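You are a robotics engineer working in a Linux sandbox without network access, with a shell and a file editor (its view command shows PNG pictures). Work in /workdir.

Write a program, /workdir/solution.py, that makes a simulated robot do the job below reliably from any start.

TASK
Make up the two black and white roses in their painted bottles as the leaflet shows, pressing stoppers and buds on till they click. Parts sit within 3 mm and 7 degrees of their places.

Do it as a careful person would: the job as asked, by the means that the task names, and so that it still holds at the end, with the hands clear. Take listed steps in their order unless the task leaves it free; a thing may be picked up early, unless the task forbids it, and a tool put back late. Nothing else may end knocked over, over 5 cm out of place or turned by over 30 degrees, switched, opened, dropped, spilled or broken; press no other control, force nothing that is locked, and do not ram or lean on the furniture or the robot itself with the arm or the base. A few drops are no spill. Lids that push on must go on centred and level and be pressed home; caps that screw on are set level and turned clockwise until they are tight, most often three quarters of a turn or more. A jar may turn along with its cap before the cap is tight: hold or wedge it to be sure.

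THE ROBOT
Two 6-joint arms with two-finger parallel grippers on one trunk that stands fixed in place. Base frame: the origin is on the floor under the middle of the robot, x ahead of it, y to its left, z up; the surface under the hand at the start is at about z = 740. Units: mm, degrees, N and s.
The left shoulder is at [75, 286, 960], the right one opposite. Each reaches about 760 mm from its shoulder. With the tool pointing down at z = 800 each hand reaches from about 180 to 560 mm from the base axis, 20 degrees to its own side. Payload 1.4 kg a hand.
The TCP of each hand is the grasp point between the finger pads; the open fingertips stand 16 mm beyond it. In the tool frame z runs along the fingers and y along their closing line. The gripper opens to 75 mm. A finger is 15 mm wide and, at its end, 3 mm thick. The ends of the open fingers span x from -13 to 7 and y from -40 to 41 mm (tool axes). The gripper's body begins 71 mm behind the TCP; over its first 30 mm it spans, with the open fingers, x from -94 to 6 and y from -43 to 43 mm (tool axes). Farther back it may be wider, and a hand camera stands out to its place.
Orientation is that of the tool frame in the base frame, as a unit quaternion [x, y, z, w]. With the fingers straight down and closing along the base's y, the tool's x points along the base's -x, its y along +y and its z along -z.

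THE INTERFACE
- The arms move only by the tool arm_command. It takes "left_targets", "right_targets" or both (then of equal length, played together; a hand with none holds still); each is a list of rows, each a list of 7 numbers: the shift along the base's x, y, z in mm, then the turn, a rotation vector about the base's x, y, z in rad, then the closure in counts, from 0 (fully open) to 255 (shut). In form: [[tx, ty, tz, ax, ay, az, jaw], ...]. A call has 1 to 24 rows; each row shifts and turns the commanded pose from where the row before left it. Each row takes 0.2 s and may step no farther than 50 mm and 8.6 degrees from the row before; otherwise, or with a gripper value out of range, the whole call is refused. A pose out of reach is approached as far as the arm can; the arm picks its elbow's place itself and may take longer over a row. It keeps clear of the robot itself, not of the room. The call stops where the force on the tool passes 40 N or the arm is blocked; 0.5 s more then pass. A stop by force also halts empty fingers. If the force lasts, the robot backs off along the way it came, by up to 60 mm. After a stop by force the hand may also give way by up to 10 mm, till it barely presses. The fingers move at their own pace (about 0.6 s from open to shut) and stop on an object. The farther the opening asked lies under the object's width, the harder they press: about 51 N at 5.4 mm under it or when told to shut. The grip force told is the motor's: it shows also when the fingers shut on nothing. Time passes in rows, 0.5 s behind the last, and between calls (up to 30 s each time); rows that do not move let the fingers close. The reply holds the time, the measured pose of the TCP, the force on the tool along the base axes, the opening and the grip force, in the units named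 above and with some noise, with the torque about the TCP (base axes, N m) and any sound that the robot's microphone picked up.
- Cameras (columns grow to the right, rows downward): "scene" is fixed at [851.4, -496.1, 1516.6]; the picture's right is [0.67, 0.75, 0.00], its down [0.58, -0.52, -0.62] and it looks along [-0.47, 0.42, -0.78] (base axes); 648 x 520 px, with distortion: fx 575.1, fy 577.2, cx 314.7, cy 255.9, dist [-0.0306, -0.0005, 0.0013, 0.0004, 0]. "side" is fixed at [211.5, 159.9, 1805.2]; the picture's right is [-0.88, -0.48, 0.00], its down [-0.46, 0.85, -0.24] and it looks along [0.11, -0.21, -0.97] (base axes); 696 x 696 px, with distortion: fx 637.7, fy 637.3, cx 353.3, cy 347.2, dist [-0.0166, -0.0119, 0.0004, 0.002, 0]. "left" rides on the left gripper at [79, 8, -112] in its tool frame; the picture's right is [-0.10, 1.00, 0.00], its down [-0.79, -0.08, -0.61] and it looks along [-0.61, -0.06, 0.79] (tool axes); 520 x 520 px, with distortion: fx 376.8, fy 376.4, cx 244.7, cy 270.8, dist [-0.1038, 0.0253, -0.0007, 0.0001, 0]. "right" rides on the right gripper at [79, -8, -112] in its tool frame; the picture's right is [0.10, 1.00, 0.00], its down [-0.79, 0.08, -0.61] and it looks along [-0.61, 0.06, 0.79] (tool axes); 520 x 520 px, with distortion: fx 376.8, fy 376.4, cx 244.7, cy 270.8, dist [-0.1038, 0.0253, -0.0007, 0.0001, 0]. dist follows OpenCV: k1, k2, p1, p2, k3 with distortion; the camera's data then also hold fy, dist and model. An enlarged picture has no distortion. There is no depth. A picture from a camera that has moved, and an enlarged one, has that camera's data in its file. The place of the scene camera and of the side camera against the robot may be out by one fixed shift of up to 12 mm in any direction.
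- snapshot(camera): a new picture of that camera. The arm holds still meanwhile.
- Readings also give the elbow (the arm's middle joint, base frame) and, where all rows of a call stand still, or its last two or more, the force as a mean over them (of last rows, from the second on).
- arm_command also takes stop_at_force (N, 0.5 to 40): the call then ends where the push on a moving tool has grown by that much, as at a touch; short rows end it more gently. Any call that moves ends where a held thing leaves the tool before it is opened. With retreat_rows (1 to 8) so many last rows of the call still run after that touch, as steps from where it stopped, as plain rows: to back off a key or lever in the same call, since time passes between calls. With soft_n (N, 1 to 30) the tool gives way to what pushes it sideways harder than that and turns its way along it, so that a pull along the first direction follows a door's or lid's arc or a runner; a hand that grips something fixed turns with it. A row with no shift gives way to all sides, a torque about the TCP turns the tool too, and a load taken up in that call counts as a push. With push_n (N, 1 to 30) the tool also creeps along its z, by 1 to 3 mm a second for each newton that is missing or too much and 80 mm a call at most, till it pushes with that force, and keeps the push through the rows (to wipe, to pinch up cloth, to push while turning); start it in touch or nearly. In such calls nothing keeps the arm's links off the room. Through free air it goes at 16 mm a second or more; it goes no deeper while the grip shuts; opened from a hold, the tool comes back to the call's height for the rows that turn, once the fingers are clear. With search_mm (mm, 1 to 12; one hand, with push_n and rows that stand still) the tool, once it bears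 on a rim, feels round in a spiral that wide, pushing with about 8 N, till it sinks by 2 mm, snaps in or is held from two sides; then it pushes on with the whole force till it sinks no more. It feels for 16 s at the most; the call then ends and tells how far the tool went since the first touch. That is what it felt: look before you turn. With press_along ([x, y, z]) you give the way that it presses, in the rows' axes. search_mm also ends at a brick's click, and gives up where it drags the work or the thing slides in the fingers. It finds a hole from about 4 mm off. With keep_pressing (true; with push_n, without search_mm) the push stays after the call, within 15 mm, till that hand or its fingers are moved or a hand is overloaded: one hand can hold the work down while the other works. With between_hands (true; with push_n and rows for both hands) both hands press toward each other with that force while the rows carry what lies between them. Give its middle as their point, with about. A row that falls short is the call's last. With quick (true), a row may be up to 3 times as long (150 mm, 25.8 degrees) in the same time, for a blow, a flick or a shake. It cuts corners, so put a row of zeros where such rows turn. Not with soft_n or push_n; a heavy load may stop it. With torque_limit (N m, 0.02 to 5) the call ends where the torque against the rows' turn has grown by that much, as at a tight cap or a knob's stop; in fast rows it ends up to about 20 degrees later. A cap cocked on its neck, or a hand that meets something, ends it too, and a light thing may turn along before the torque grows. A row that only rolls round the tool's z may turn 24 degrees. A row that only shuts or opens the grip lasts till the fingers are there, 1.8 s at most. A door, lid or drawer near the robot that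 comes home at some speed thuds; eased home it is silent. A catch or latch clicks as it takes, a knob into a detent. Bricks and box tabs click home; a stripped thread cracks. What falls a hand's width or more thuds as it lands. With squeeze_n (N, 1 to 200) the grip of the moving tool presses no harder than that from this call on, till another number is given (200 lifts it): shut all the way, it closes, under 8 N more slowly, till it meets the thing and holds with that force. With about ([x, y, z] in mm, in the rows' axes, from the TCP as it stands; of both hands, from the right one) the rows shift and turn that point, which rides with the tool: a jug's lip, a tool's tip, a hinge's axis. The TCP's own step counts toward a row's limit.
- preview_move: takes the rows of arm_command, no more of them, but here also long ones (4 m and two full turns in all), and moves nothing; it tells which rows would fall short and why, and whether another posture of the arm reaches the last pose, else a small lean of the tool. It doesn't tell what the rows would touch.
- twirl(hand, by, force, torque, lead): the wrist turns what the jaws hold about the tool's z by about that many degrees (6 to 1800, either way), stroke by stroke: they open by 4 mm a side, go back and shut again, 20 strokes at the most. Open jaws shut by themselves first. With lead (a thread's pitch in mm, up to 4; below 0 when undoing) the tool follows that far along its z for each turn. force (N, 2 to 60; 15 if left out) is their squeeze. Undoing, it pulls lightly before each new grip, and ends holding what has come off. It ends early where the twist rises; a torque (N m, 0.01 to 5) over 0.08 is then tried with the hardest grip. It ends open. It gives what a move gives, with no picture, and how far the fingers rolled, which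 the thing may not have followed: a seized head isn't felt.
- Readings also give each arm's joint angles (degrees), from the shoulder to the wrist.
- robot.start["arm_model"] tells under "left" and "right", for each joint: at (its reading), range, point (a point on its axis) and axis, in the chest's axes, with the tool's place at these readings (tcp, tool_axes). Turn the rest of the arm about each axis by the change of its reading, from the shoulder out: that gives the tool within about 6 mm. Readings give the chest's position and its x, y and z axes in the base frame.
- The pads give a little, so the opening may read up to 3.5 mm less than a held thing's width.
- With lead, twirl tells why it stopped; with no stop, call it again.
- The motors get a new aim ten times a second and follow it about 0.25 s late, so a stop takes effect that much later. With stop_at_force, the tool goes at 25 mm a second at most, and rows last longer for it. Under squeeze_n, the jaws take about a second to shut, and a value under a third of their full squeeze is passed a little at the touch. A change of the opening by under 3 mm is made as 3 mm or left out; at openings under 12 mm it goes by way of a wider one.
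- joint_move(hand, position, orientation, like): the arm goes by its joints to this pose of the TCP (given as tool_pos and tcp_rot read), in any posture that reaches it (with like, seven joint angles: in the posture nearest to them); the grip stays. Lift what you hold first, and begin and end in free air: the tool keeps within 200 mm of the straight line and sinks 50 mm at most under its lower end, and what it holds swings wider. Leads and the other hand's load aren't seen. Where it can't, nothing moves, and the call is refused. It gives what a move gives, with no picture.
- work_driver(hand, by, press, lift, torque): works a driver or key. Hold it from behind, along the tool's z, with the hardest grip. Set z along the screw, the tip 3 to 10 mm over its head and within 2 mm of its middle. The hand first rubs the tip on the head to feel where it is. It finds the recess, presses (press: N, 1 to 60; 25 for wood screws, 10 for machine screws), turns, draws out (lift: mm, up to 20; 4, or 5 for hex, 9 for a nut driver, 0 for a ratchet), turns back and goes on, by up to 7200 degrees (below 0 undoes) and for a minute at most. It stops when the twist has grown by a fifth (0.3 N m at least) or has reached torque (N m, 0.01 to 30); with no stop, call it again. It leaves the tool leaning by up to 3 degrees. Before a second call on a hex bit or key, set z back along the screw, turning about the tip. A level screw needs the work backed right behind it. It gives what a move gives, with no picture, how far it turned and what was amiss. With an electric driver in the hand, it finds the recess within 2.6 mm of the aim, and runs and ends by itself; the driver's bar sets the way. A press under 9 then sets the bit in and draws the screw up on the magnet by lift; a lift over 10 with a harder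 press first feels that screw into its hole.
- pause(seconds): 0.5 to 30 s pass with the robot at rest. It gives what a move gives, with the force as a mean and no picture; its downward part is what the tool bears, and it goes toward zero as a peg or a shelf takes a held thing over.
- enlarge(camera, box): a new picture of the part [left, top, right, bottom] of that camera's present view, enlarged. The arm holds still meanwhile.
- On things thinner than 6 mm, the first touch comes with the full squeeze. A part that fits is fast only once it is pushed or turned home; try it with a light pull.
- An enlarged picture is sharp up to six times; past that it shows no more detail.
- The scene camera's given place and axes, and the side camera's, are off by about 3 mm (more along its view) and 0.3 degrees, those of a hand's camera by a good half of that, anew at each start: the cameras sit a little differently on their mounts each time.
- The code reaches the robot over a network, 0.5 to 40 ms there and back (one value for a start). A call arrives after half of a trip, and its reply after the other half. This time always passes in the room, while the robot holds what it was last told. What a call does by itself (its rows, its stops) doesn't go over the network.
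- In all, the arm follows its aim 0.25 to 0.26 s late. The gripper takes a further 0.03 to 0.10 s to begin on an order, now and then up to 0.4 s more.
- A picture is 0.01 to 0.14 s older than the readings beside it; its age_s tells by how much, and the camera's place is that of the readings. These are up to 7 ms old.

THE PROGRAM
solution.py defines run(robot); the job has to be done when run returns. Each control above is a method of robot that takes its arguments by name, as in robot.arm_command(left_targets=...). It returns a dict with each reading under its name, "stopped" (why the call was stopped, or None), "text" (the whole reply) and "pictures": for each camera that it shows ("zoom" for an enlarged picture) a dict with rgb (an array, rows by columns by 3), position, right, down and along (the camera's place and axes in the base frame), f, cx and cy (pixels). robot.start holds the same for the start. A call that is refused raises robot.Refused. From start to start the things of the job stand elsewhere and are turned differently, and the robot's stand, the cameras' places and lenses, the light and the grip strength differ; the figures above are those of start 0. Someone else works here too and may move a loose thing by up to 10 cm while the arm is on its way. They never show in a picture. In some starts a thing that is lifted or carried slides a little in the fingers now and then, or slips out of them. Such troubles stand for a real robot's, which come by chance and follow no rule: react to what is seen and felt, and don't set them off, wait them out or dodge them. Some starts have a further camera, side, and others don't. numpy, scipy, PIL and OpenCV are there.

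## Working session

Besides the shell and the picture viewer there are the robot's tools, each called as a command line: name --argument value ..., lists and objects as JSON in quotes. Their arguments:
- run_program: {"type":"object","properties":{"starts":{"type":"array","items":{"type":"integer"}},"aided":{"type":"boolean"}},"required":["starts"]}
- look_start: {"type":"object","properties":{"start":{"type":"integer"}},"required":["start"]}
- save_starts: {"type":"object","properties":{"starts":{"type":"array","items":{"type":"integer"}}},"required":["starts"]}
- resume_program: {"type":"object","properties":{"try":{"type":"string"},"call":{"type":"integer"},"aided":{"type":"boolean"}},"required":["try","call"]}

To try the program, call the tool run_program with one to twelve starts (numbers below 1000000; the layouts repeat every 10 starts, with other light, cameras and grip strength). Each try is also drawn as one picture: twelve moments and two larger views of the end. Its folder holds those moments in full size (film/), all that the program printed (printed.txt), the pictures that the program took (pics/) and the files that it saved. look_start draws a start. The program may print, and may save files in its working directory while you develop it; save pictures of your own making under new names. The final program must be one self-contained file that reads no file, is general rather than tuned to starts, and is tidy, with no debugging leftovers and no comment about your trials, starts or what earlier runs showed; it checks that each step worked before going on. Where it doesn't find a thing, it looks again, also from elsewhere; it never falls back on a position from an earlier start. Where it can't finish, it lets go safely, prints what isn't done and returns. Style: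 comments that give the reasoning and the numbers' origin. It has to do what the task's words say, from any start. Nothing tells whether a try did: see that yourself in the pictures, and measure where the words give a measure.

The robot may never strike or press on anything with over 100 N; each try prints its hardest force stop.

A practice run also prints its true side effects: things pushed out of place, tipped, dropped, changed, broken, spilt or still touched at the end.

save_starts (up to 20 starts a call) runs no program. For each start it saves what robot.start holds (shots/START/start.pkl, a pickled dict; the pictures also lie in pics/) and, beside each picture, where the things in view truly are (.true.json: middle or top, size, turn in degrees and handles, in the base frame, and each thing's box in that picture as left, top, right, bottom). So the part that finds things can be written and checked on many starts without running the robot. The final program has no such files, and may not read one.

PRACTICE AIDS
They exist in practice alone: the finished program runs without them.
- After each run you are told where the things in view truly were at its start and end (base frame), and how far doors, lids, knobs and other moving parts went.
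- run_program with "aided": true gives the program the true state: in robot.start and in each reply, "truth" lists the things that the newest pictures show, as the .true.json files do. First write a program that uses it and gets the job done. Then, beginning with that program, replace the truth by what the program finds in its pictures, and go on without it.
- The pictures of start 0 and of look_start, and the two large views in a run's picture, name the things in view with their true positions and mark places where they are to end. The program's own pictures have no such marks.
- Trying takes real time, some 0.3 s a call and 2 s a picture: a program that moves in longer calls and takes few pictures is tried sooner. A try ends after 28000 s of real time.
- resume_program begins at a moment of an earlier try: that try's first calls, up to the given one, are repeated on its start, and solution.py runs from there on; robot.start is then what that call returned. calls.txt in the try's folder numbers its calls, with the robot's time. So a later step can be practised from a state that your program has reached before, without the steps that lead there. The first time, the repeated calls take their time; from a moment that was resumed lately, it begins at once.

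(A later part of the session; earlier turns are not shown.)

```bash
cd /workdir && cat src/h_kit.py src/j_bench.py src/l_grip.py
```

```text
# --------------------------------------------------------------------------------------
# The kit. Sizes were measured by fitting these shapes to close-ups. Every part has its own
# z along the way it stands in the finished rose, and z = 0 at its foot.
# --------------------------------------------------------------------------------------

def lathe(profile, count=20):
    return np.array([ring(max(r, 0.01), z, count) for r, z in profile])


def tube(radius, height):
    return lathe([(BORE, 0), (radius, 0), (radius, height), (BORE, height)])


def slab(outline, low, high):
    outline = np.array(outline, float)
    middle = outline.mean(0)
    return np.array([np.c_[middle + (outline - middle) * scale, np.full(len(outline), z)]
                     for scale, z in ((1e-3, low), (1, low), (1, high), (1e-3, high))])


def block(length, width, low, high, x=0.0):
    return slab(np.array([(1, 1), (-1, 1), (-1, -1), (1, -1)]) * [length / 2, width / 2] + [x, 0], low, high)


def cup_shape(petals, radius, height):
    """A bowl with a scalloped rim, each petal starting inside the last one, round a hub."""
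    across = np.tile(np.arange(-4, 4) / 4, petals)
    around = np.linspace(0, 2 * np.pi, 8 * petals, endpoint=False) - np.pi / petals
    levels = np.array([0, 0.08, 0.22, 0.45, 0.72, 1])[:, None]
    rise = levels * (1 - 0.13 * across ** 2 * levels)
    r = 6.6 + (radius - 6.6) * np.interp(rise, levels[:, 0], [0, 0.34, 0.57, 0.76, 0.9, 1])
    r += 0.6 * np.where(across == -1, 0, across) * rise
    outer, inner = (np.stack([(r - wall) * np.cos(around), (r - wall) * np.sin(around),
                              height * rise + wall * (1 - levels)], -1) for wall in (0, 1.2))
    return Shape(tube(6.6, 6), np.concatenate([outer, inner[::-1]]))


def leaf_blades():
    along = 39.2 * np.array([0, 0.1, 0.25, 0.4, 0.55, 0.7, 0.85, 1])
    half = np.array([1.6, 6.5, 9.5, 10.4, 9.8, 8, 5.1, 0.8])
    blade = slab(np.r_[np.c_[along, -half], np.c_[along, half][::-1]], -0.6, 0.6)
    blade = carry(pose(about(Y, -37.4), [6.2, 0, 4.6]), blade)
    return [blade, blade * [-1, -1, 1]]


class Hold:
    """A way to hold a part: the fingers close across its axis, on the hull with that number.

    width: its size between the fingers.  heights: where along the axis they may take it, and
    bite: how far they should reach past that place.  pitches: least, best and greatest lean of the
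    tool against the axis, negative toward the camera's side.  sides: the first direction from
    which it grips well and the step to the next (degrees).  cost: how much it is second best.
    """

    def __init__(self, width, heights, pitches, bite=5, sides=(0, 6), hull=0, cost=0):
        self.width, self.heights, self.pitches = width, heights, pitches
        self.bite, self.sides, self.hull, self.cost = bite, sides, hull, cost

    def grasps(self, rng, count, any_pitch):
        """Random poses of the tool in the part's frame, and a cost for each."""
        least, best, greatest = self.pitches
        pitch = rng.uniform(*((-180, 180) if any_pitch else (least, greatest)), count)
        short = self.bite * rng.uniform(-1, 1, count).clip(0)
        R = about(Z, self.sides[0] + self.sides[1] * rng.integers(360, size=count)) @ about(Y, pitch) @ FLIP
        places = np.outer(rng.uniform(*self.heights, count), Z) - (TIP - self.bite + short)[:, None] * R[..., 2]
        return pose(R, places), self.cost + 12 * short / self.bite + (0 if any_pitch else 0.4 * np.abs(pitch - best))


class Kind:
    """What all parts of one sort have in common.

    hulls: convex solids round it.  period: after how many degrees it looks the same.
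    squeeze: the grip (N) that it is held with.  rise: how much it adds to the stack on the stem.
    """

    def __init__(self, name, shape, hulls, holds, period=0, squeeze=12, rise=0):
        self.name, self.shape, self.hulls, self.holds = name, shape, hulls, holds
        self.period, self.squeeze, self.rise = period, squeeze, rise
        self.length = shape.vertices[:, 2].max()
        self.end_over_end = pose(about(X, 180), self.length * Z)
        wrap = ConvexHull(shape.vertices)
        self.rim = shape.vertices[wrap.vertices]
        # It can rest on each facet of its wrapping that has its centre of gravity over it.
        centre = np.average(shape.triangles.mean(1), 0, shape.areas)
        downs, offsets = wrap.equations[:, :3], wrap.equations[:, 3]
        feet = centre - (downs @ centre + offsets)[:, None] * downs
        self.rests = downs[((feet @ downs.T + offsets).max(1) < 0.02) & (downs[:, 2] < 0.5)]
        # A few dozen points, well spread over its skin, stand for it when it is carried.
        start, end = shape.vertices[shape.ends.T]
        points = np.vstack([start + share * (end - start) for share in (0, 0.3, 0.7)])
        self.skin = points[:1]
        while len(self.skin) < 36:
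            self.skin = np.vstack([self.skin, points[norm(points[:, None] - self.skin).min(1).argmax()]])

    def apart(self, R, other):
        """By how many degrees orientations differ, as far as that shows in the outline."""
        tilt = angle(R[..., 2], other[:, 2])
        return np.maximum(tilt, 90 - np.abs(angle(R[..., 0], other[:, 0]) - 90)) if self.period == 180 else tilt


def bottle(shoulder, top, heights):
    wall = [(21.3, 0), (22.8, 2), *shoulder, (11.5, top - 6), (12.3, top - 5), (12.3, top)]
    shape = Shape(lathe([(0, 0), *wall, (9.05, top), (9.05, top - 25), (0, top - 25)], 24))
    hulls = [turned([(22.8, 0), *shoulder[:-1]]), turned([(11.5, top - 22), (11.5, top)])]
    return Kind("bottle", shape, hulls, [Hold(45.4, heights, (-80, -25, 35), 12)], squeeze=40)


def cup(name, petals, radius, height):
    hull = turned([(6.6, 0), (0.7 * radius, 0.25 * height), (radius, 0.8 * height), (radius, height)])
    hold = Hold(2 * radius - 1, (height - 4.5, height - 3), (-65, -20, 35), sides=(0, 18 if petals % 2 else 6))
    return Kind(name, cup_shape(petals, radius, height), [hull], [hold], 360 // petals, squeeze=9, rise=6)


BORE, CORK, CAP_TOP, ROD_TOP = 3.55, 12.0, 25.8, 115.2
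BASE_HEIGHT, SOCKET_DEPTH, SLOT_DEPTH = 28.0, 16.0, 15.0
SOCKETS, SLOT = [(8, 52), (8, -52)], (-33, 0)

BASE = Kind("base", Shape(block(90, 190, 0, BASE_HEIGHT),
                          loops=[block(4.6, 51, 0, BASE_HEIGHT, SLOT[0])[2],
                                 *(ring(23.2, BASE_HEIGHT, 24, middle) for middle in SOCKETS)]),
            [box((-45, 45), (-95, 95), (0, BASE_HEIGHT))], [], 180)
PLATE = Kind("name plate", Shape(block(3.8, 50, 0, 40)), [box((-2, 2), (-25, 25), (0, 40))],
             [Hold(50, (29, 32), (-60, -25, 20), 6, (0, 180)), Hold(3.8, (32, 34), (-45, -25, 20), 9, (90, 180), cost=15)],
             180, squeeze=20)
TALL_BOTTLE = bottle([(22.8, 65), (20.8, 73), (16.7, 81), (12.7, 89), (11.5, 97)], 114.8, (42, 58))
SHORT_BOTTLE = bottle([(22.8, 48.4), (22.5, 56.4), (18.5, 64.4), (13.2, 72.4), (11.55, 80.4)], 94.8, (36, 48))
STEM = Kind("stopper stem", Shape(lathe([(0, 0), (8, 0), (9, 2), (9, CORK), (12.6, CORK), (12.6, CAP_TOP - 0.8), (11.8, CAP_TOP),
                                         (2.95, CAP_TOP), (2.95, ROD_TOP - 1.3), (1.9, ROD_TOP), (0, ROD_TOP)])),
            [turned([(12.6, CORK), (12.6, CAP_TOP)]), turned([(3, CAP_TOP), (3, ROD_TOP)], count=6)],
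            [Hold(25.2, (21, 22), (-60, -45, 30), 4)], squeeze=30)
SPRIG = Kind("leaf sprig", Shape(tube(6.6, 20), *leaf_blades()),
             [turned([(6.6, 0), (6.6, 20)], count=8), *(Solid(blade.reshape(-1, 3)) for blade in leaf_blades())],
             [Hold(13.2, (14.5, 16.5), (-55, -28, 20)), Hold(13.2, (17, 21), (-55, -28, 20), cost=25)], 180, rise=20)
SLEEVE = Kind("sleeve", Shape(tube(6.25, 28)), [turned([(6.25, 0), (6.25, 28)], count=8)],
              [Hold(12.5, (17, 21), (-65, -25, 35)), Hold(12.5, (6, 17), (-65, -25, 35), cost=25)], rise=28)
CALYX = Kind("calyx", Shape(lathe([(BORE, 0), (6.57, 0), (7.9, 2.8), (11.6, 8), (11.6, 10), (BORE, 10)], 10)),
             [turned([(6.6, 0), (11.6, 8), (11.6, 10)], count=10)],
             [Hold(22.1, (8.5, 9.5), (-65, -15, 35), 4, (0, 36))], 36, rise=10)
LARGE_CUP, MEDIUM_CUP, SMALL_CUP = cup("large cup", 5, 28.25, 27), cup("medium cup", 5, 21.85, 27), cup("small cup", 4, 15.4, 24.6)
BUD = Kind("bud", Shape(lathe([(3.5, 13), (3.5, 0.9), (4.4, 0), (6.2, 0), (8.4, 7.6), (8.55, 26), (6.6, 30.8), (5, 30.8),
                               (5, 31.8), (0, 31.8), (0, 13)])),
           [turned([(6.2, 0), (8.5, 7.6), (8.5, 26), (6, 31.8)], count=8)],
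           [Hold(17, (21, 24), (-70, -30, 35), 4)], squeeze=15)


class Part(Body):
    """One thing of the job. T is None till it has been found."""

    def __init__(self, kind, colour, T=None):
        super().__init__(kind.shape, T, None if kind in (BASE, STEM, TALL_BOTTLE, SHORT_BOTTLE) else colour)
        self.kind, self.colour = kind, colour
        self.grip = None            # its pose in the tool's frame while it is held
        self.host, self.seat = None, None       # what it goes on, and its pose there
        self.done = False
        self.last_seen = np.array([425, 0, 760])

    def __str__(self):
        return self.colour + " " + self.kind.name

    def solids(self):
        return [hull.at(self.T) for hull in self.kind.hulls]


# --------------------------------------------------------------------------------------
# The bench: the furniture and the parts.
# --------------------------------------------------------------------------------------

TABLE_TOP, BOARD_TOP = 740.0, 749.0
TABLE = box((200, 1300), (-900, 900), (600, TABLE_TOP))
# What has not been looked at counts as solid. On their way the arms also keep above the height of
# the small parts, since these may have been moved.
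BEYOND = [box((200, 1300), (490, 900), (0, 875)), box((200, 1300), (-900, -490), (0, 875)), box((790, 1300), (-900, 900), (0, 1010))]
LOW_GROUND = box((200, 1300), (-900, 900), (600, BOARD_TOP + 28))
# The board and what is fixed on it, as measured in pictures from where the marble base first stands.
BOARD = box((-143, 150), (-360, 360), (-30, 0))
PEGS = [(x, side * y) for side in (1, -1) for x, y in ((5, 160), (-86, 160), (5, 240), (-86, 240), (96, 320), (5, 320), (-86, 320))]
HOLDERS = {(PLATE, "black"): (120, 0, 3), (STEM, "black"): (100, 240, 3), (STEM, "white"): (100, -240, 3)}
BLOCKS = [box((108, 132), (-35, 35), (0, 17.7)), *(box((83, 117), (y - 17, y + 17), (0, 14.4)) for y in (240, -240))]
FITTINGS = [BOARD, *BLOCKS, *(turned([(4, 0), (4, 12)], peg, 6) for peg in PEGS)]


class Bench:
    def __init__(self):
        self.base = Part(BASE, "white")
        self.board = None           # the frame of the FITTINGS
        self.leaflet, self.clutter = UNSEEN[1], []
        self.parts = []             # in the leaflet's order
        self.add(PLATE, "black", self.base, pose(p=[*SLOT, BASE_HEIGHT - SLOT_DEPTH]))
        bottles = [self.add(kind, colour, self.base, pose(p=[*socket, BASE_HEIGHT - SOCKET_DEPTH]))
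                   for kind, colour, socket in zip((TALL_BOTTLE, SHORT_BOTTLE), ("pink", "blue"), SOCKETS)]
        stems = [self.add(STEM, colour, host, pose(p=(host.kind.length - CORK) * Z))
                 for colour, host in zip(("black", "white"), bottles)]
        height = CAP_TOP
        for kind, *colours in ((SPRIG, "green", "green"), (SLEEVE, "green", "green"), (CALYX, "green", "green"),
                               (LARGE_CUP, "white", "black"), (MEDIUM_CUP, "black", "white"),
                               (SMALL_CUP, "white", "black"), (BUD, "black", "white")):
            for colour, stem in zip(colours, stems):
                self.add(kind, colour, stem, pose(about(Z, 90), height * Z))
            height += kind.rise

    def add(self, kind, colour, host, seat):
        part = Part(kind, colour)
        part.host, part.seat = host, seat
        self.parts.append(part)
        return part

    def standing(self, without=()):
        """All parts whose place is known and that no hand holds."""
        return [part for part in [self.base, *self.parts] if part.T is not None and part.grip is None and part not in without]

    def screens(self, without=()):
        """What may hide a part from a camera."""
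        return self.standing(without) + [block.at(self.board) for block in BLOCKS]

    def solids(self, without=()):
        return [TABLE, *BEYOND, self.leaflet, *self.clutter, *(solid.at(self.board) for solid in FITTINGS),
                *(solid for part in self.standing(without) for solid in part.solids())]

    def place_of(self, part):
        """The pose that a part is to have: along its host's axis, and turned as the base is."""
        host = part.host.T
        return pose(swing(self.base.T[:3, 2], host[:3, 2]) @ self.base.T[:3, :3], host[:3, 3]) @ part.seat

    def travel(self, part):
        """How far it goes from the mouth of its hole, or the tip of the stem, to its place."""
        return part.host.kind.length - part.seat[2, 3]


# --------------------------------------------------------------------------------------
# Choosing a grip. Thousands of random ones are sifted by reach and by clearance.
# --------------------------------------------------------------------------------------

HOVER = 14.0        # mm over its hole or the stem's tip at which a part is first looked at
LET_GO = 6.0        # mm by which the fingers open to let go
LIFT = 45.0         # mm by which a part is raised from the bench before it is carried


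def backed(T, distance):
    """Tool poses drawn back along the fingers."""
    return shifted(T, -distance * T[..., :3, 2])


class Plan:
    """How one arm takes a part and where it lets go of it.

    grasp: the tool in the part's frame.  opening: of the fingers as they come.  goal: the part's
    pose at the end.  drop: how far above its place it must be let go for the fingers to stay
    clear; None if it is only set aside, to be gripped anew.
    """

    def __init__(self, cost, arm, hold, grasp, opening, goal, drop=None):
        self.cost, self.arm, self.hold, self.grasp = cost, arm, hold, grasp
        self.opening, self.goal, self.drop = opening, goal, drop


class Planner:
    """Plans for one part on the bench as it stands."""

    def __init__(self, bench, arms, part, rng):
        self.bench, self.arms, self.part, self.kind, self.rng = bench, arms, part, part.kind, rng
        self.solids = bench.solids([part])
        self.floors = [solid for solid in self.solids if solid.high[2] < BOARD_TOP + 3]
        self.things = [solid for solid in self.solids if solid not in self.floors]

    @staticmethod
    def strain(arm, poses):
        """A cost for little room at the joints' ends, which corrections need; inf out of reach."""
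        q = arm.errors.joints(poses)
        room = np.minimum(q - np.maximum(arm.limits[:, 0], [-180, -180, 45, -180, 0, -180]), arm.limits[:, 1] - q).min(-1)
        return np.where(Space(arm, []).within_limits(q), np.maximum(18 - room, 0), np.inf)

    @staticmethod
    def gaps(arm, poses, solids, opening):
        q = arm.errors.joints(poses)
        return Space(arm, solids, gap=opening).gaps(q.reshape(-1, 6), 12.0).reshape(q.shape[:-1])

    def access(self, arm, poses, opening):
        """A cost for little room round the fingers as they come to tool poses; inf if there is none."""
        room, height = np.zeros(len(poses)), self.gaps(arm, poses, self.floors, opening)
        rows = np.flatnonzero(height > 0.5)
        way = [backed(poses[rows], d) for d in (0, 8, 20, 45, 70)] + [shifted(poses[rows], d * Z) for d in (20, LIFT)]
        room[rows] = self.gaps(arm, np.stack(way), self.things, opening).min(0)
        return np.where(room > 1, 40 / np.maximum(room, 1) + 12 / np.maximum(height, 0.5), np.inf)

    def takes(self, arm, hold, T, grasps, costs, enough):
        """The rows of the grasps that work on the part at T, with their openings and costs."""
        picks = T @ grasps
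        costs = costs + 0.7 * self.strain(arm, picks) + 0.1 * angle(picks[:, :3, 2], -Z)
        order = np.argsort(costs)[:np.isfinite(costs).sum()]
        beside = [hull for n, hull in enumerate(self.kind.hulls) if n != hold.hull]
        found = np.zeros((0, 3))
        # In a tight spot the fingers open less, and may brush a leaf of the part itself.
        for spare, tested, room in ((16, 4 * enough, 1), (16, 12 * enough, 1), (7, 30 * enough, -1)):
            rows, opening = np.setdiff1d(order[:tested], found[:, 0]), min(hold.width + spare, OPEN)
            for hulls, gap, need in ((beside, hold.width, room), (beside, opening, room), ([self.kind.hulls[hold.hull]], opening, 2)):
                hand = hand_spheres(gap, arm.side)
                rows = rows[clearance(hulls, carry(grasps[rows], hand[:, :3]), hand[:, 3]) > need]
            totals = costs[rows] + self.access(arm, picks[rows], opening) + 16 - spare
            found = np.vstack([found, np.c_[rows, np.full(len(rows), opening), totals][np.isfinite(totals)]])
            if len(found) >= enough:
                break
        return found[:, 0].astype(int), found[:, 1], found[:, 2]

    def placings(self, arm, hold, grasps, costs, T=None):
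        """Plans that bring the part to its place: from the pose T, or as it is held if there is none."""
        travel = self.bench.travel(self.part)
        step = {PLATE: 0, SPRIG: 180}.get(self.kind, 1)         # between the turns that it may have
        goals = self.bench.place_of(self.part) @ pose(about(Z, step * self.rng.integers(360, size=len(grasps))))
        places = goals @ grasps
        costs = costs + 1.5 * self.strain(arm, np.stack([places, shifted(places, (travel + HOVER) * Z)])).sum(0)
        if T is None:
            rows = np.argsort(costs)[:min(np.isfinite(costs).sum(), 150)]
            openings, costs, need = 0 * rows, costs[rows], -0.5
        else:
            (rows, openings, costs), need = self.takes(arm, hold, T, grasps, costs, 40), 1
        heights, opening = np.r_[0.5:14:2, np.linspace(15, travel + HOVER, 2 + int(travel / 12))], hold.width + LET_GO
        clear = self.gaps(arm, shifted(places[rows], heights[:, None, None] * Z), self.solids, opening) > need
        drops = heights[np.argmax(np.logical_and.accumulate(clear[::-1])[::-1], 0)]
        leaving = np.stack([backed(shifted(places[rows], drops[:, None] * Z), d) for d in (8, 20, 45)])
        good = clear[-1] & (drops < min(travel - 6, 13 - need)) & (self.gaps(arm, leaving, self.solids, opening).min(0) > need - 0.5)
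        return [Plan(costs[i] + 1.2 * drops[i], arm, hold, grasps[rows[i]], openings[i], goals[rows[i]], drops[i])
                for i in np.flatnonzero(good)]

    def direct(self, T):
        """The best plan that takes the part from T straight to its place, or None."""
        plans = [plan for hold, arm in itertools.product(self.kind.holds, self.arms)
                 for plan in self.placings(arm, hold, *hold.grasps(self.rng, 6000, False), T)]
        return min(plans, key=lambda plan: plan.cost, default=None)

    def set_downs(self, arm, hold, grasps, openings, costs):
        """Plans that leave the part, held by one of the grasps, at rest on a free spot of the board."""
        rng, count = self.rng, 12000
        rests = np.vstack([-Z, self.kind.rests])
        # The fingers have to come from above, and lie about level with each other.
        odds = (grasps[:, :3, 2] @ rests.T > 0.35) * np.exp(-(grasps[:, :3, 1] @ rests.T / 0.2) ** 2) + 1e-9
        odds[:, 0] *= 5
        which, rest = np.unravel_index(rng.choice(odds.size, count, p=odds.ravel() / odds.sum()), odds.shape)
        downs = rests[rest]
        R = about(Z, rng.uniform(0, 360, count)) @ swing(downs, -Z)
        spots = carry(self.bench.board, rng.uniform([-95, -320, 0.8], [110, 320, 0.8], (count, 3)))
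        spots -= R @ self.kind.shape.middle * [1, 1, 0] + np.outer((R[:, 2] @ self.kind.rim.T).min(1), Z)
        goals = pose(R, spots)
        puts = goals @ grasps[which]
        costs = costs[which] + 0.7 * self.strain(arm, puts) + 0.1 * angle(puts[:, :3, 2], -Z)
        # The more room it has there, the more ways there are to grip it.
        rows = np.flatnonzero(np.isfinite(costs))
        room = clearance([solid for solid in self.things if solid.high[2] > BOARD_TOP], carry(goals[rows], self.kind.skin), 0.0)
        costs[rows] += np.where(room > 8, 30 - room, np.inf)
        plans = []
        for upright in (True, False):
            own = np.where((R[:, 2, 2] > 0.99) == upright, costs + rng.uniform(0, 15, count), np.inf)
            rows = np.argsort(own)[:min(np.isfinite(own).sum(), 200)]
            totals = costs[rows] + self.access(arm, puts[rows], hold.width + LET_GO)
            plans += [Plan(total, arm, hold, grasps[which[row]], openings[which[row]], goals[row])
                      for row, total in zip(rows, totals) if total < np.inf][:12]
        return plans

    def best_set_down(self, plans):
        """The plan after which the part is easiest to put in its place, or else nearest upright."""
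        plans.sort(key=lambda plan: plan.cost + 0.2 * angle(plan.goal[:3, 2], Z))
        scored = []
        for plan in plans[:24]:
            after = self.direct(plan.goal)
            scored.append((plan.cost + (after.cost if after else 200 + angle(plan.goal[:3, 2], Z)), plan))
            if sum(score < 200 for score, _ in scored) >= 3:
                break
        if not scored:
            raise Trouble("no grip reaches the %s" % self.part)
        return min(scored, key=lambda entry: entry[0])[1]

    def plan(self):
        part = self.part
        if self.kind is SLEEVE:
            # Its ends are alike: whichever suits better is the top.
            ends = [(self.direct(T), T) for T in (part.T, part.T @ SLEEVE.end_over_end)]
            part.T = min(ends, key=lambda end: end[0].cost if end[0] else 999 - end[1][2, 2])[1]
        plan = self.direct(part.T)
        if plan:
            return plan
        plans = []
        for hold, arm in itertools.product(self.kind.holds, self.arms):
            grasps, costs = hold.grasps(self.rng, 12000, True)
            rows, openings, costs = self.takes(arm, hold, part.T, grasps, costs, 150)
            plans += self.set_downs(arm, hold, grasps[rows], openings, costs) if len(rows) else []
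        return self.best_set_down(plans)

    def onward(self, arm, hold, to_place):
        """A plan for the part as the arm now holds it."""
        grasps = np.tile(inv(self.part.grip), (400, 1, 1))
        plans = self.placings(arm, hold, grasps, np.zeros(400)) if to_place else []
        if plans:
            return min(plans, key=lambda plan: plan.cost)
        return self.best_set_down(self.set_downs(arm, hold, grasps[:1], [0], np.zeros(1)))
```

run_program --starts '[46,44,49,41]' --aided true

```text
start 46: the program ran to its end; ended at 903 s after 488 calls; force stops 0; side effects: none; picture: runs/023_start46/film.png
truly, at the start (base frame, mm): bud bottle middle [518.0, 114.0, 806.0], turned 82.0 degrees; leaf sprig middle [573.0, 282.0, 763.0], turned -83.0 degrees; stem sleeve middle [364.0, -334.0, 763.0], turned 148.0 degrees; calyx middle [370.0, 119.0, 754.0], turned 60.0 degrees; large petal cup middle [440.0, -195.0, 762.0], turned 143.0 degrees; medium petal cup middle [460.0, 238.0, 762.0], turned -129.0 degrees; small petal cup middle [501.0, -407.0, 752.0], turned 24.0 degrees; bud bottle middle [566.0, -122.0, 796.0], turned 117.0 degrees; leaf sprig middle [392.0, -133.0, 763.0], turned -2.0 degrees; stem sleeve middle [473.0, 184.0, 763.0], turned -25.0 degrees; calyx middle [404.0, -281.0, 754.0], turned 30.0 degrees; large petal cup middle [295.0, 219.0, 762.0], turned 73.0 degrees; medium petal cup middle [643.0, -270.0, 753.0], turned -178.0 degrees; small petal cup middle [273.0, 85.0, 753.0], turned 143.0 degrees; name plate middle [545.0, -5.0, 772.0], turned -90.0 degrees; stopper stem middle [525.0, 235.0, 809.0], turned -90.0 degrees
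truly, at the end (base frame, mm): bud bottle middle [432.0, 48.0, 818.0], turned 33.0 degrees; leaf sprig middle [573.0, 282.0, 763.0], turned -83.0 degrees; stem sleeve middle [364.0, -334.0, 763.0], turned 148.0 degrees; calyx middle [370.0, 119.0, 754.0], turned 60.0 degrees; large petal cup middle [440.0, -195.0, 762.0], turned 143.0 degrees; medium petal cup middle [460.0, 238.0, 762.0], turned -129.0 degrees; small petal cup middle [501.0, -407.0, 752.0], turned 24.0 degrees; bud bottle middle [432.0, -57.0, 808.0], turned 60.0 degrees; leaf sprig middle [392.0, -133.0, 763.0], turned -2.0 degrees; stem sleeve middle [473.0, 184.0, 763.0], turned -25.0 degrees; calyx middle [404.0, -281.0, 754.0], turned 30.0 degrees; large petal cup middle [295.0, 219.0, 762.0], turned 73.0 degrees; medium petal cup middle [643.0, -270.0, 753.0], turned -178.0 degrees; small petal cup middle [273.0, 86.0, 753.0], turned 143.0 degrees; name plate middle [392.0, -5.0, 781.0], turned -90.0 degrees; stopper stem middle [432.0, 47.0, 921.0], turned -133.0 degrees
trouble: the blue bottle is not where it should be
trouble: the blue bottle is not where it should be
trouble: the black stopper stem is not where it should be
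trouble: no free path for the left arm
KeyboardInterrupt too many troubles ['run2196', 'work2112', 'note2156'] 488

start 44: the program ran to its end; ended at 828 s after 463 calls; force stops 0; side effects: none; picture: runs/023_start44/film.png
truly, at the start (base frame, mm): bud bottle middle [500.0, 270.0, 806.0], turned 3.0 degrees; leaf sprig middle [564.0, 5.0, 763.0], turned -6.0 degrees; stem sleeve middle [550.0, -209.0, 763.0], turned -80.0 degrees; calyx middle [440.0, 134.0, 754.0], turned -172.0 degrees; large petal cup middle [311.0, -154.0, 762.0], turned -21.0 degrees; medium petal cup middle [312.0, 57.0, 762.0], turned -65.0 degrees; small petal cup middle [510.0, -158.0, 761.0], turned -19.0 degrees; bud bottle middle [497.0, -222.0, 796.0], turned -150.0 degrees; leaf sprig middle [540.0, -407.0, 763.0], turned -151.0 degrees; stem sleeve middle [343.0, -46.0, 763.0], turned 129.0 degrees; calyx middle [458.0, -284.0, 754.0], turned 117.0 degrees; large petal cup middle [405.0, 214.0, 762.0], turned 87.0 degrees; medium petal cup middle [389.0, -214.0, 762.0], turned -114.0 degrees; small petal cup middle [298.0, 281.0, 761.0], turned 58.0 degrees; name plate middle [545.0, -55.0, 772.0], turned -90.0 degrees; stopper stem middle [525.0, 185.0, 809.0], turned -90.0 degrees
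truly, at the end (base frame, mm): bud bottle middle [500.0, 270.0, 806.0], turned 3.0 degrees; leaf sprig middle [564.0, 5.0, 763.0], turned -6.0 degrees; stem sleeve middle [550.0, -209.0, 763.0], turned -80.0 degrees; calyx middle [440.0, 134.0, 754.0], turned -172.0 degrees; large petal cup middle [311.0, -154.0, 762.0], turned -21.0 degrees; medium petal cup middle [312.0, 57.0, 762.0], turned -65.0 degrees; small petal cup middle [510.0, -158.0, 761.0], turned -19.0 degrees; bud bottle middle [497.0, -222.0, 796.0], turned -150.0 degrees; leaf sprig middle [540.0, -407.0, 763.0], turned -151.0 degrees; stem sleeve middle [343.0, -46.0, 763.0], turned 129.0 degrees; calyx middle [458.0, -284.0, 754.0], turned 117.0 degrees; large petal cup middle [405.0, 214.0, 762.0], turned 87.0 degrees; medium petal cup middle [389.0, -214.0, 762.0], turned -114.0 degrees; small petal cup middle [298.0, 281.0, 761.0], turned 58.0 degrees; name plate middle [375.0, -331.0, 751.0], turned -38.0 degrees; stopper stem middle [525.0, 185.0, 809.0], turned -90.0 degrees
trouble: the black name plate is not where it should be
Trouble the black name plate could not be put in its place ['run2196', 'work2116'] 463

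start 49: the program ran to its end; ended at 928 s after 520 calls; force stops 0; side effects: none; picture: runs/023_start49/film.png
truly, at the start (base frame, mm): bud bottle middle [587.0, 47.0, 806.0], turned -117.0 degrees; leaf sprig middle [657.0, 254.0, 754.0], turned -143.0 degrees; stem sleeve middle [385.0, -168.0, 763.0], turned 111.0 degrees; calyx middle [489.0, 122.0, 754.0], turned -89.0 degrees; large petal cup middle [352.0, -231.0, 762.0], turned 95.0 degrees; medium petal cup middle [388.0, 58.0, 762.0], turned -103.0 degrees; small petal cup middle [341.0, -374.0, 761.0], turned 145.0 degrees; bud bottle middle [517.0, -319.0, 796.0], turned 110.0 degrees; leaf sprig middle [488.0, -235.0, 763.0], turned 152.0 degrees; stem sleeve middle [380.0, -3.0, 763.0], turned 125.0 degrees; calyx middle [402.0, -309.0, 754.0], turned 127.0 degrees; large petal cup middle [392.0, 242.0, 762.0], turned 65.0 degrees; medium petal cup middle [666.0, -400.0, 753.0], turned 29.0 degrees; small petal cup middle [434.0, 136.0, 761.0], turned 90.0 degrees; name plate middle [595.0, -55.0, 772.0], turned -90.0 degrees; stopper stem middle [575.0, 185.0, 809.0], turned -90.0 degrees
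truly, at the end (base frame, mm): bud bottle middle [483.0, -4.0, 818.0], turned -107.0 degrees; leaf sprig middle [657.0, 254.0, 754.0], turned -143.0 degrees; stem sleeve middle [385.0, -168.0, 763.0], turned 111.0 degrees; calyx middle [489.0, 122.0, 754.0], turned -89.0 degrees; large petal cup middle [352.0, -231.0, 762.0], turned 94.0 degrees; medium petal cup middle [388.0, 58.0, 762.0], turned -103.0 degrees; small petal cup middle [341.0, -374.0, 761.0], turned 145.0 degrees; bud bottle middle [482.0, -108.0, 808.0], turned 69.0 degrees; leaf sprig middle [488.0, -235.0, 763.0], turned 152.0 degrees; stem sleeve middle [380.0, -3.0, 763.0], turned 125.0 degrees; calyx middle [402.0, -309.0, 754.0], turned 127.0 degrees; large petal cup middle [392.0, 242.0, 762.0], turned 65.0 degrees; medium petal cup middle [666.0, -400.0, 753.0], turned 29.0 degrees; small petal cup middle [434.0, 136.0, 761.0], turned 90.0 degrees; name plate middle [442.0, -56.0, 781.0], turned -91.0 degrees; stopper stem middle [541.0, 109.0, 757.0], turned 157.0 degrees
trouble: the blue bottle slipped out of the fingers
trouble: the blue bottle is not where it should be
trouble: no hand reaches the black stopper stem to press it
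trouble: the black stopper stem is not where it should be
KeyboardInterrupt too many troubles ['run2196', 'work2112', 'note2156'] 520

start 41: the program ran to its end; ended at 910 s after 542 calls; force stops 0; side effects: none; picture: runs/023_start41/film.png
truly, at the start (base frame, mm): bud bottle middle [545.0, 95.0, 806.0], turned -104.0 degrees; leaf sprig middle [663.0, 256.0, 754.0], turned -12.0 degrees; stem sleeve middle [354.0, -97.0, 763.0], turned -175.0 degrees; calyx middle [491.0, 155.0, 754.0], turned 70.0 degrees; large petal cup middle [458.0, -286.0, 762.0], turned -72.0 degrees; medium petal cup middle [272.0, 288.0, 755.0], turned 156.0 degrees; small petal cup middle [571.0, -407.0, 752.0], turned -86.0 degrees; bud bottle middle [541.0, -67.0, 796.0], turned 180.0 degrees; leaf sprig middle [643.0, -368.0, 754.0], turned -28.0 degrees; stem sleeve middle [309.0, 114.0, 763.0], turned -137.0 degrees; calyx middle [520.0, -401.0, 745.0], turned -115.0 degrees; large petal cup middle [395.0, 330.0, 762.0], turned 93.0 degrees; medium petal cup middle [459.0, -175.0, 762.0], turned 100.0 degrees; small petal cup middle [409.0, 143.0, 761.0], turned 65.0 degrees; name plate middle [545.0, -5.0, 772.0], turned -90.0 degrees; stopper stem middle [525.0, 235.0, 809.0], turned -90.0 degrees
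truly, at the end (base frame, mm): bud bottle middle [545.0, 95.0, 806.0], turned -104.0 degrees; leaf sprig middle [663.0, 256.0, 754.0], turned -12.0 degrees; stem sleeve middle [354.0, -97.0, 763.0], turned -175.0 degrees; calyx middle [491.0, 155.0, 754.0], turned 70.0 degrees; large petal cup middle [458.0, -286.0, 762.0], turned -72.0 degrees; medium petal cup middle [272.0, 288.0, 755.0], turned 156.0 degrees; small petal cup middle [571.0, -407.0, 752.0], turned -86.0 degrees; bud bottle middle [541.0, -67.0, 796.0], turned 180.0 degrees; leaf sprig middle [643.0, -368.0, 754.0], turned -28.0 degrees; stem sleeve middle [309.0, 114.0, 763.0], turned -137.0 degrees; calyx middle [520.0, -401.0, 745.0], turned -115.0 degrees; large petal cup middle [395.0, 330.0, 762.0], turned 93.0 degrees; medium petal cup middle [459.0, -175.0, 762.0], turned 100.0 degrees; small petal cup middle [409.0, 143.0, 761.0], turned 65.0 degrees; name plate middle [332.0, 42.0, 751.0], turned -94.0 degrees; stopper stem middle [525.0, 235.0, 809.0], turned -90.0 degrees
trouble: the black name plate would not go in
trouble: the black name plate is not where it should be
trouble: the black name plate is not where it should be
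Trouble the black name plate could not be put in its place ['run2196', 'work2116'] 542
```

```bash
cd /workdir && cut -c1-260 runs/023_start46/log.txt
```

```text
  78  130.2 base  at=[421.0,-5.7,748.9] support=[0.73,0.47] 
  78  130.2 leaflet  n=127.0 foot=[653.2,10.7,740.0] span=[-174.0,226.0] normal=[-86.4,-3.3,50.3] 
  78  130.2 in holder black name plate support=0.58 
  78  130.2 in holder black stopper stem support=0.71 
  78  130.2 in holder white stopper stem support=0.59 
  78  130.2 survey  
  78  130.2 attempt black name plate 
  82  169.8 inspect black name plate support=[0.76] moved=[-0.4,-0.3,0.2] tilt=0.1 #1
  82  169.8 plan black name plate arm=right pitch=-30.7 width=50.0 opening=66.0 drop=0.5 cost=11.7 goal=[388.0,-5.6,761.8] tilt=0.1 
  84  174.6 approach black name plate support=0.84 seen=[0.47] moved=[-0.1,0.6,-0.1,-0.0,-0.7,-0.1] #2
  88  181.4 at grasp  miss=[-0.4,-0.1,-0.8,0.0,0.0,0.1] 
  89  184.7 shut  gap=49.5 grip=17.0 
  91  187.3 grip black name plate support=[0.85,0.85] seen=[0.58] moved=[-1.1,0.2,0.2,-0.2,1.0,-0.1] gap=49.5 #3
  95  195.2 measure black name plate support=[0.85,0.82,0.75,0.77] seen=[0.57,0.23,0.46,0.62] moved=[0.8,-0.1,0.8,-0.0,0.1,-0.0] host=[1.3,0.2,-0.2,-0.0,-0.1,0.2] off=[1.8,0.5,17.3,-0.0,0.2,-0.3] #4
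 101  203.2 settled  ok=True miss=[0.1,0.1,-0.1,0.2,-0.1,0.1] 
 103  203.2 measure black name plate support=[0.8,0.72,0.69,0.69] seen=[0.57,0.22,0.31,0.4] moved=[0.0,0.1,-0.6,-0.1,-0.2,-0.1] host=[-0.8,0.1,-0.5,-0.0,-0.0,-0.0] off=[1.4,0.7,2.5,-0.2,-0.1,-0.2] #5
 114  216.0 settled  ok=True miss=[-0.1,-0.1,0.0,0.3,-0.1,-0.2] 
 116  216.0 measure black name plate support=[0.81,0.72,0.69,0.69] seen=[0.58,0.22,0.31,0.37] moved=[-0.9,0.1,-0.4,0.1,0.0,0.1] host=[-0.8,0.0,-0.6,-0.0,0.0,-0.0] off=[0.7,1.0,2.7,-0.2,0.1,0.3] #6
 117  218.5 dipped  force=[-3.1,-2.9,1.5] off=[-0.4,-0.6,-4.3,-0.8,0.6,0.3] 
 119  218.5 measure black name plate support=[0.74,0.74,0.72,0.7] seen=[0.41,0.11,0.21,0.26] moved=[-0.4,-0.0,0.0,-0.0,1.3,0.0] host=[-0.1,0.1,-0.1,-0.0,-0.0,-0.0] off=[-0.7,-0.7,-4.1,-0.8,1.9,0.3] #7
 120  220.7 down  force=[1.2,-0.9,2.2] off=[-0.6,0.1,1.4,-0.1,0.4,0.0] click=False 
 125  227.2 check black name plate support=[0.85,0.66,0.73,0.69] seen=[0.47,0.4,0.58,0.72] off=[-0.1,-0.1,-0.9,-0.0,0.2,-0.2] host=[0.7,-0.1,0.6,-0.0,-0.1,-0.1] tilt=0.1 #8
 125  227.2 attempt pink bottle 
 131  243.7 inspect pink bottle support=[0.76] moved=[0.0,-0.8,-1.6] tilt=0.0 #9
 131  243.7 plan pink bottle arm=left pitch=-24.7 width=45.4 opening=61.4 drop=0.5 cost=7.5 goal=[429.3,46.7,760.0] tilt=0.2 
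 134  252.1 approach pink bottle support=0.7 seen=[0.61] moved=[0.8,1.1,0.5,-0.2,0.5,-1.5] #10
 142  263.8 at grasp  miss=[0.1,-0.1,-0.4,-0.1,0.2,-0.6] 
 143  266.8 shut  gap=43.7 grip=34.9 
 145  269.3 grip pink bottle support=[0.78,0.78] seen=[0.34] moved=[-2.1,-0.2,-1.0,-0.2,-1.4,-0.6] gap=43.7 #11
 150  280.2 measure pink bottle support=[0.75,0.7,0.73,0.79] seen=[0.45,0.43,0.32,0.3] moved=[-2.5,1.4,0.6,0.3,0.7,0.8] host=[-0.3,0.4,1.3,0.0,0.0,0.0] off=[-5.2,4.4,9.5,0.7,1.7,0.0] #12
 156  287.9 settled  ok=True miss=[-0.4,0.1,-0.8,-0.0,-0.4,0.3] 
 158  287.9 measure pink bottle support=[0.74,0.7,0.76,0.79] seen=[0.44,0.44,0.33,0.24] moved=[1.5,0.1,1.2,0.1,-0.2,0.1] host=[0.5,-0.0,0.7,0.0,0.0,-0.1] off=[2.3,-0.6,3.7,0.1,0.2,0.0] #13
 162  293.0 settled  ok=True miss=[0.0,0.7,-0.9,0.3,-0.6,-0.1] 
 164  293.0 measure pink bottle support=[0.74,0.69,0.75,0.78] seen=[0.45,0.44,0.31,0.24] moved=[-0.3,-0.2,0.0,-0.2,0.2,0.2] host=[0.7,0.5,0.1,0.0,0.0,-0.0] off=[-0.2,-1.9,3.4,-0.5,0.7,-0.0] #14
 169  299.7 settled  ok=True miss=[0.1,-0.1,-0.8,0.3,-0.6,-0.8] 
 171  299.7 measure pink bottle support=[0.73,0.71,0.75,0.78] seen=[0.45,0.44,0.32,0.23] moved=[0.7,-0.0,0.3,0.0,-0.2,0.3] host=[0.5,0.3,0.3,0.0,0.0,-0.0] off=[0.8,-0.9,3.3,-0.3,0.3,-0.0] #15
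 172  302.0 dipped  force=[-1.9,1.1,1.6] off=[-1.2,0.6,-4.1,0.2,1.0,0.0] 
 174  302.0 measure pink bottle support=[0.73,0.6,0.72,0.72] seen=[0.23,0.24,0.11,0.22] moved=[0.3,-0.1,-0.0,-0.1,0.0,0.1] host=[0.3,0.1,0.1,0.0,0.0,-0.0] off=[-1.2,0.4,-4.2,0.1,1.1,0.0] #16
 175  304.2 down  force=[0.7,1.2,2.8] off=[1.2,0.0,1.9,-0.0,-0.0,0.1] click=False 
 180  312.9 check pink bottle support=[0.64,0.7,0.75,0.75] seen=[0.47,0.31,0.5,0.33] off=[-0.1,0.5,0.8,0.2,0.1,0.0] host=[-1.2,-1.3,-1.6,0.0,0.0,0.2] tilt=0.2 #17
 180  312.9 attempt blue bottle 
 186  331.3 inspect blue bottle support=[0.66] moved=[-0.0,0.1,-0.4] tilt=0.1 #18
 186  331.3 plan blue bottle arm=right pitch=-25.0 width=45.4 opening=61.4 drop=0.5 cost=7.4 goal=[429.8,-57.3,760.9] tilt=0.1 
 189  338.2 approach blue bottle support=0.63 seen=[0.61] moved=[-0.6,3.2,-0.1,0.7,-1.0,1.4] #19
 193  344.9 at grasp  miss=[-0.5,0.2,-0.6,-0.5,-0.0,-0.1] 
 194  347.7 shut  gap=44.1 grip=34.9 
 196  350.2 grip blue bottle support=[0.8,0.8] seen=[0.32] moved=[0.4,0.2,-0.6,0.3,1.5,0.8] gap=44.1 #20
 201  361.9 measure blue bottle support=[0.74,0.75,0.78,0.6] seen=[0.39,0.39,0.31,0.29] moved=[-0.7,0.1,1.7,-0.2,-0.4,-0.7] host=[-0.6,-0.0,-0.0,-0.0,0.0,-0.1] off=[-1.0,-1.4,12.9,-0.4,0.7,-0.0] #21
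 210  373.3 settled  ok=True miss=[0.3,0.1,-0.0,-0.1,-0.4,0.9] 
 212  373.3 measure blue bottle support=[0.76,0.75,0.79,0.63] seen=[0.4,0.32,0.26,0.23] moved=[-1.4,1.1,-1.0,0.3,0.5,-0.4] host=[-1.2,-0.3,-1.4,-0.0,0.0,-0.1] off=[0.4,2.0,3.0,0.5,0.8,0.0] #22
 216  378.7 settled  ok=True miss=[-0.5,-0.2,-0.9,-0.1,-0.6,0.1] 
 218  378.7 measure blue bottle support=[0.78,0.76,0.77,0.6] seen=[0.42,0.34,0.28,0.21] moved=[0.1,-0.2,-0.1,-0.2,-0.1,-0.3] host=[-0.4,0.5,-0.2,0.0,0.0,0.0] off=[1.8,0.3,3.5,-0.0,0.4,0.0] #23
 219  381.1 dipped  force=[-3.6,-3.0,2.9] off=[-0.0,-1.2,-3.9,-0.5,1.1,-0.0] 
 221  381.1 measure blue bottle support=[0.7,0.78,0.66,0.6] seen=[0.19,0.14,0.2,0.15] moved=[-0.7,0.5,0.0,0.2,0.0,0.0] host=[-0.1,0.2,0.1,0.0,0.0,-0.0] off=[-0.6,-0.9,-4.0,-0.3,1.1,0.0] #24
 222  383.4 down  force=[1.8,4.0,11.1] off=[0.1,-2.0,10.0,-1.5,-0.1,0.3] click=False 
 228  397.1 check blue bottle support=[0.14,0.06,0.67,0.66] seen=[0.48,0.16,0.32,0.33] off=[1.8,3.3,3.2,1.8,-2.1,-0.0] host=[0.7,-1.1,-0.2,-0.0,0.0,0.1] tilt=2.8 #25
 228  397.1 TROUBLE  what=the blue bottle is not where it should be 
 228  397.1 attempt blue bottle 
 292  514.2 base  at=[420.7,-5.5,749.0] support=[0.54,0.41] 
 292  514.2 in holder black stopper stem support=0.7 
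 292  514.2 in holder white stopper stem support=0.66 
 292  514.2 survey  missing=[] 
 297  548.3 inspect blue bottle support=[0.62] moved=[-0.7,0.7,0.7] tilt=0.2 #26
 297  548.3 plan blue bottle arm=right pitch=-24.9 width=45.4 opening=61.4 drop=0.5 cost=7.4 goal=[428.7,-57.5,761.0] tilt=0.2 
 299  553.1 approach blue bottle support=0.62 seen=[0.47] moved=[0.1,-1.0,-0.5,-0.3,0.6,-0.6] #27
 302  558.6 at grasp  miss=[-0.3,-0.9,-0.1,0.3,0.7,0.2] 
 303  561.4 shut  gap=44.5 grip=35.1 
 305  563.5 grip blue bottle support=[0.69,0.69] seen=[0.54] moved=[-0.2,0.0,0.7,0.3,0.5,0.1] gap=44.5 #28
 309  571.4 measure blue bottle support=[0.81,0.7,0.77,0.76] seen=[0.43,0.26,0.45,0.15] moved=[1.8,0.2,0.3,0.1,-1.2,0.0] host=[1.4,0.2,-1.1,0.0,-0.0,0.1] off=[1.3,0.4,16.0,-0.0,-1.0,-0.0] #29
 315  580.1 settled  ok=True miss=[0.0,0.3,-0.3,0.4,0.2,0.7] 
 317  580.1 measure blue bottle support=[0.79,0.73,0.71,0.77] seen=[0.45,0.23,0.33,0.16] moved=[-1.0,0.2,-0.8,0.0,-0.0,-0.0] host=[-0.8,-0.3,-0.8,0.0,-0.0,-0.0] off=[0.7,0.9,2.7,-0.3,-0.2,-0.0] #30
 318  582.5 dipped  force=[-2.0,-1.5,1.9] off=[-1.1,0.1,-3.9,-0.8,0.4,0.1] 
 320  582.5 measure blue bottle support=[0.78,0.73,0.69,0.73] seen=[0.2,0.14,0.29,0.12] moved=[0.2,-0.0,-0.0,-0.0,0.1,-0.0] host=[-0.6,0.2,0.1,-0.0,-0.0,0.0] off=[-0.4,-0.2,-4.0,-0.8,0.5,-0.0] #31
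 321  584.7 down  force=[1.0,1.8,6.0] off=[6.1,1.3,7.2,0.2,-1.1,-0.1] click=False 
 326  593.4 check blue bottle support=[0.14,0.11,0.74,0.6] seen=[0.46,0.23,0.48,0.29] off=[0.4,0.2,-0.6,-0.8,-0.3,-0.0] host=[-0.5,-0.5,0.6,-0.0,0.0,-0.1] tilt=0.9 #32
 326  593.4 TROUBLE  what=the blue bottle is not where it should be 
 326  593.4 attempt blue bottle 
 390  711.7 base  at=[421.5,-5.2,748.6] support=[0.49,0.36] 
 390  711.7 in holder black stopper stem support=0.69 
 390  711.7 in holder white stopper stem support=0.6 
 390  711.7 survey  missing=[] 
 394  733.3 inspect blue bottle support=[0.61] moved=[0.0,-0.5,0.1] tilt=20.7 #33
 394  733.3 plan blue bottle arm=right pitch=-25.2 width=45.4 opening=61.4 drop=0.5 cost=5.6 goal=[429.4,-57.2,760.7] tilt=0.3 
 396  736.6 approach blue bottle support=0.65 seen=[0.52] moved=[0.1,0.8,-0.1,0.3,0.2,0.6] #34
 401  744.5 at grasp  miss=[0.0,-0.2,-0.6,-0.0,0.3,0.3] 
 402  747.3 shut  gap=44.1 grip=34.9 
 404  749.3 grip blue bottle support=[0.71,0.71] seen=[0.53] moved=[-0.3,0.0,-0.2,-0.0,0.8,-0.5] gap=44.1 #35
 409  760.0 measure blue bottle support=[0.73,0.72,0.71,0.74] seen=[0.4,0.5,0.28,0.29] moved=[1.0,0.2,1.6,0.9,-0.9,0.5] host=[0.2,-0.0,-0.3,-0.0,0.0,0.1] off=[-2.9,-1.7,12.8,0.3,-0.0,0.0] #36
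 416  769.1 settled  ok=True miss=[-0.4,-0.3,-0.6,0.4,0.0,0.2] 
 418  769.1 measure blue bottle support=[0.73,0.73,0.72,0.75] seen=[0.38,0.52,0.25,0.26] moved=[1.5,0.4,1.2,-0.1,-0.3,0.2] host=[1.0,0.4,1.1,-0.0,0.0,0.0] off=[1.8,0.9,3.2,-0.4,-0.3,-0.0] #37
 419  771.5 dipped  force=[-3.2,-3.2,2.2] off=[-0.5,-0.5,-3.8,-0.9,0.4,0.0] 
 421  771.5 measure blue bottle support=[0.66,0.66,0.65,0.69] seen=[0.14,0.27,0.28,0.23] moved=[0.2,-0.0,0.0,0.0,-0.0,0.2] host=[0.4,-0.2,0.2,0.0,-0.0,-0.0] off=[-0.6,-0.4,-3.9,-0.9,0.4,-0.0] #38
 422  773.6 down  force=[0.5,0.3,1.0] off=[0.9,0.3,2.4,-0.2,-0.4,-0.0] click=False 
 427  779.9 check blue bottle support=[0.65,0.56,0.67,0.69] seen=[0.47,0.31,0.4,0.39] off=[-0.7,-0.6,1.1,-0.2,0.5,-0.0] host=[-1.1,-0.7,-1.7,0.0,0.0,0.0] tilt=0.3 #39
 427  779.9 attempt black stopper stem 
 433  797.0 inspect black stopper stem support=[0.75] moved=[-0.2,-0.5,0.1] tilt=0.3 #40
 433  797.0 plan black stopper stem arm=left pitch=-43.9 width=25.2 opening=41.2 drop=0.5 cost=16.1 goal=[430.8,48.0,867.3] tilt=0.4 
 435  802.3 approach black stopper stem support=0.69 seen=[0.48] moved=[0.4,0.5,-0.4,-0.4,0.0,0.3] #41
 438  807.8 at grasp  miss=[0.2,-0.8,-0.4,-0.1,0.0,-0.1] 
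 439  811.0 shut  gap=22.6 grip=27.5 
 441  813.5 grip black stopper stem support=[0.57,0.57] seen=[0.37] moved=[-1.5,-0.2,1.5,0.1,-1.4,-0.1] gap=22.6 #42
 446  825.3 measure black stopper stem support=[0.44,0.13,0.6,0.19] seen=[0.23,0.16,0.43,0.63] moved=[-1.2,0.8,2.2,1.2,1.6,0.0] host=[-2.0,-0.5,-1.8,0.8,0.3,-0.0] off=[-1.6,3.6,17.2,0.7,1.9,0.0] #43
 446  825.3 TROUBLE  what=the black stopper stem is not where it should be 
 446  825.3 attempt black stopper stem 
 447  825.3 grip black stopper stem support=[0.64,0.64] seen=[0.37] moved=[-0.3,0.1,0.3,-0.4,2.5,0.1] gap=22.6 #44
 447  825.3 replan  drop=None cost=8.8 goal=[525.2,145.1,749.8] slid=[-2.0,-0.1,2.7,-0.3,1.0,-0.0] 
 453  843.6 attempt black stopper stem 
 458  853.7 inspect black stopper stem support=[0.67] moved=[-0.2,3.4,-0.7] tilt=0.1 #45
 458  853.7 plan black stopper stem arm=left pitch=-45.1 width=25.2 opening=41.2 drop=0.5 cost=9.5 goal=[430.8,48.0,867.3] tilt=0.4 
 460  858.6 approach black stopper stem support=0.52 seen=[0.54] moved=[0.9,-1.0,-0.1,0.2,-1.2,0.2] #46
 464  865.7 at grasp  miss=[-0.1,0.3,-0.1,-0.2,0.2,0.3] 
 465  868.6 shut  gap=23.0 grip=27.7 
 467  871.2 grip black stopper stem support=[0.56,0.56] seen=[0.36] moved=[1.3,-0.3,-0.9,0.2,1.8,-0.3] gap=23.0 #47
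 472  882.4 measure black stopper stem support=[0.42,0.37,0.47,0.27] seen=[0.25,0.16,0.65,0.67] moved=[-1.8,0.5,0.8,0.2,0.1,-0.3] host=[-2.0,-1.0,-2.8,-0.2,-0.7,0.0] off=[3.4,4.7,15.4,0.5,1.0,0.0] #48
 476  888.1 settled  ok=True miss=[0.2,-0.5,0.9,-0.1,-0.6,-0.0] 
 478  888.1 measure black stopper stem support=[0.39,0.37,0.58,0.53] seen=[0.24,0.16,0.51,0.52] moved=[1.4,-0.4,0.8,-0.2,-0.9,-0.0] host=[-0.4,0.0,-1.6,0.2,0.5,0.0] off=[1.0,0.3,4.0,-0.3,-0.8,-0.0] #49
 479  890.5 dipped  force=[-2.4,1.4,1.3] off=[-0.7,1.7,-6.6,0.6,0.3,0.0] 
 481  890.5 measure black stopper stem support=[0.47,0.65,0.49,0.6] seen=[0.19,0.1,0.42,0.46] moved=[0.2,0.3,0.5,0.4,0.4,0.0] host=[-0.5,0.5,0.2,-0.1,0.2,0.0] off=[-0.5,1.3,-6.3,1.1,0.5,0.0] #50
 482  892.4 down  force=[-0.2,-0.2,2.7] off=[0.1,-0.1,1.7,0.2,0.3,-0.2] click=False 
 487  899.1 check black stopper stem support=[0.68,0.67,0.75,0.73] seen=[0.48,0.49,0.24,0.27] off=[-0.2,-0.2,-1.3,-0.0,0.0,0.0] host=[-1.0,0.1,1.0,0.0,0.5,0.0] tilt=0.4 #51
 487  899.1 press plan  arm=left cost=26.1 q=[33.3,36.5,69.0,60.4,86.8,-2.1] 
488 TROUBLE {'what': 'no free path for the left arm'}
```

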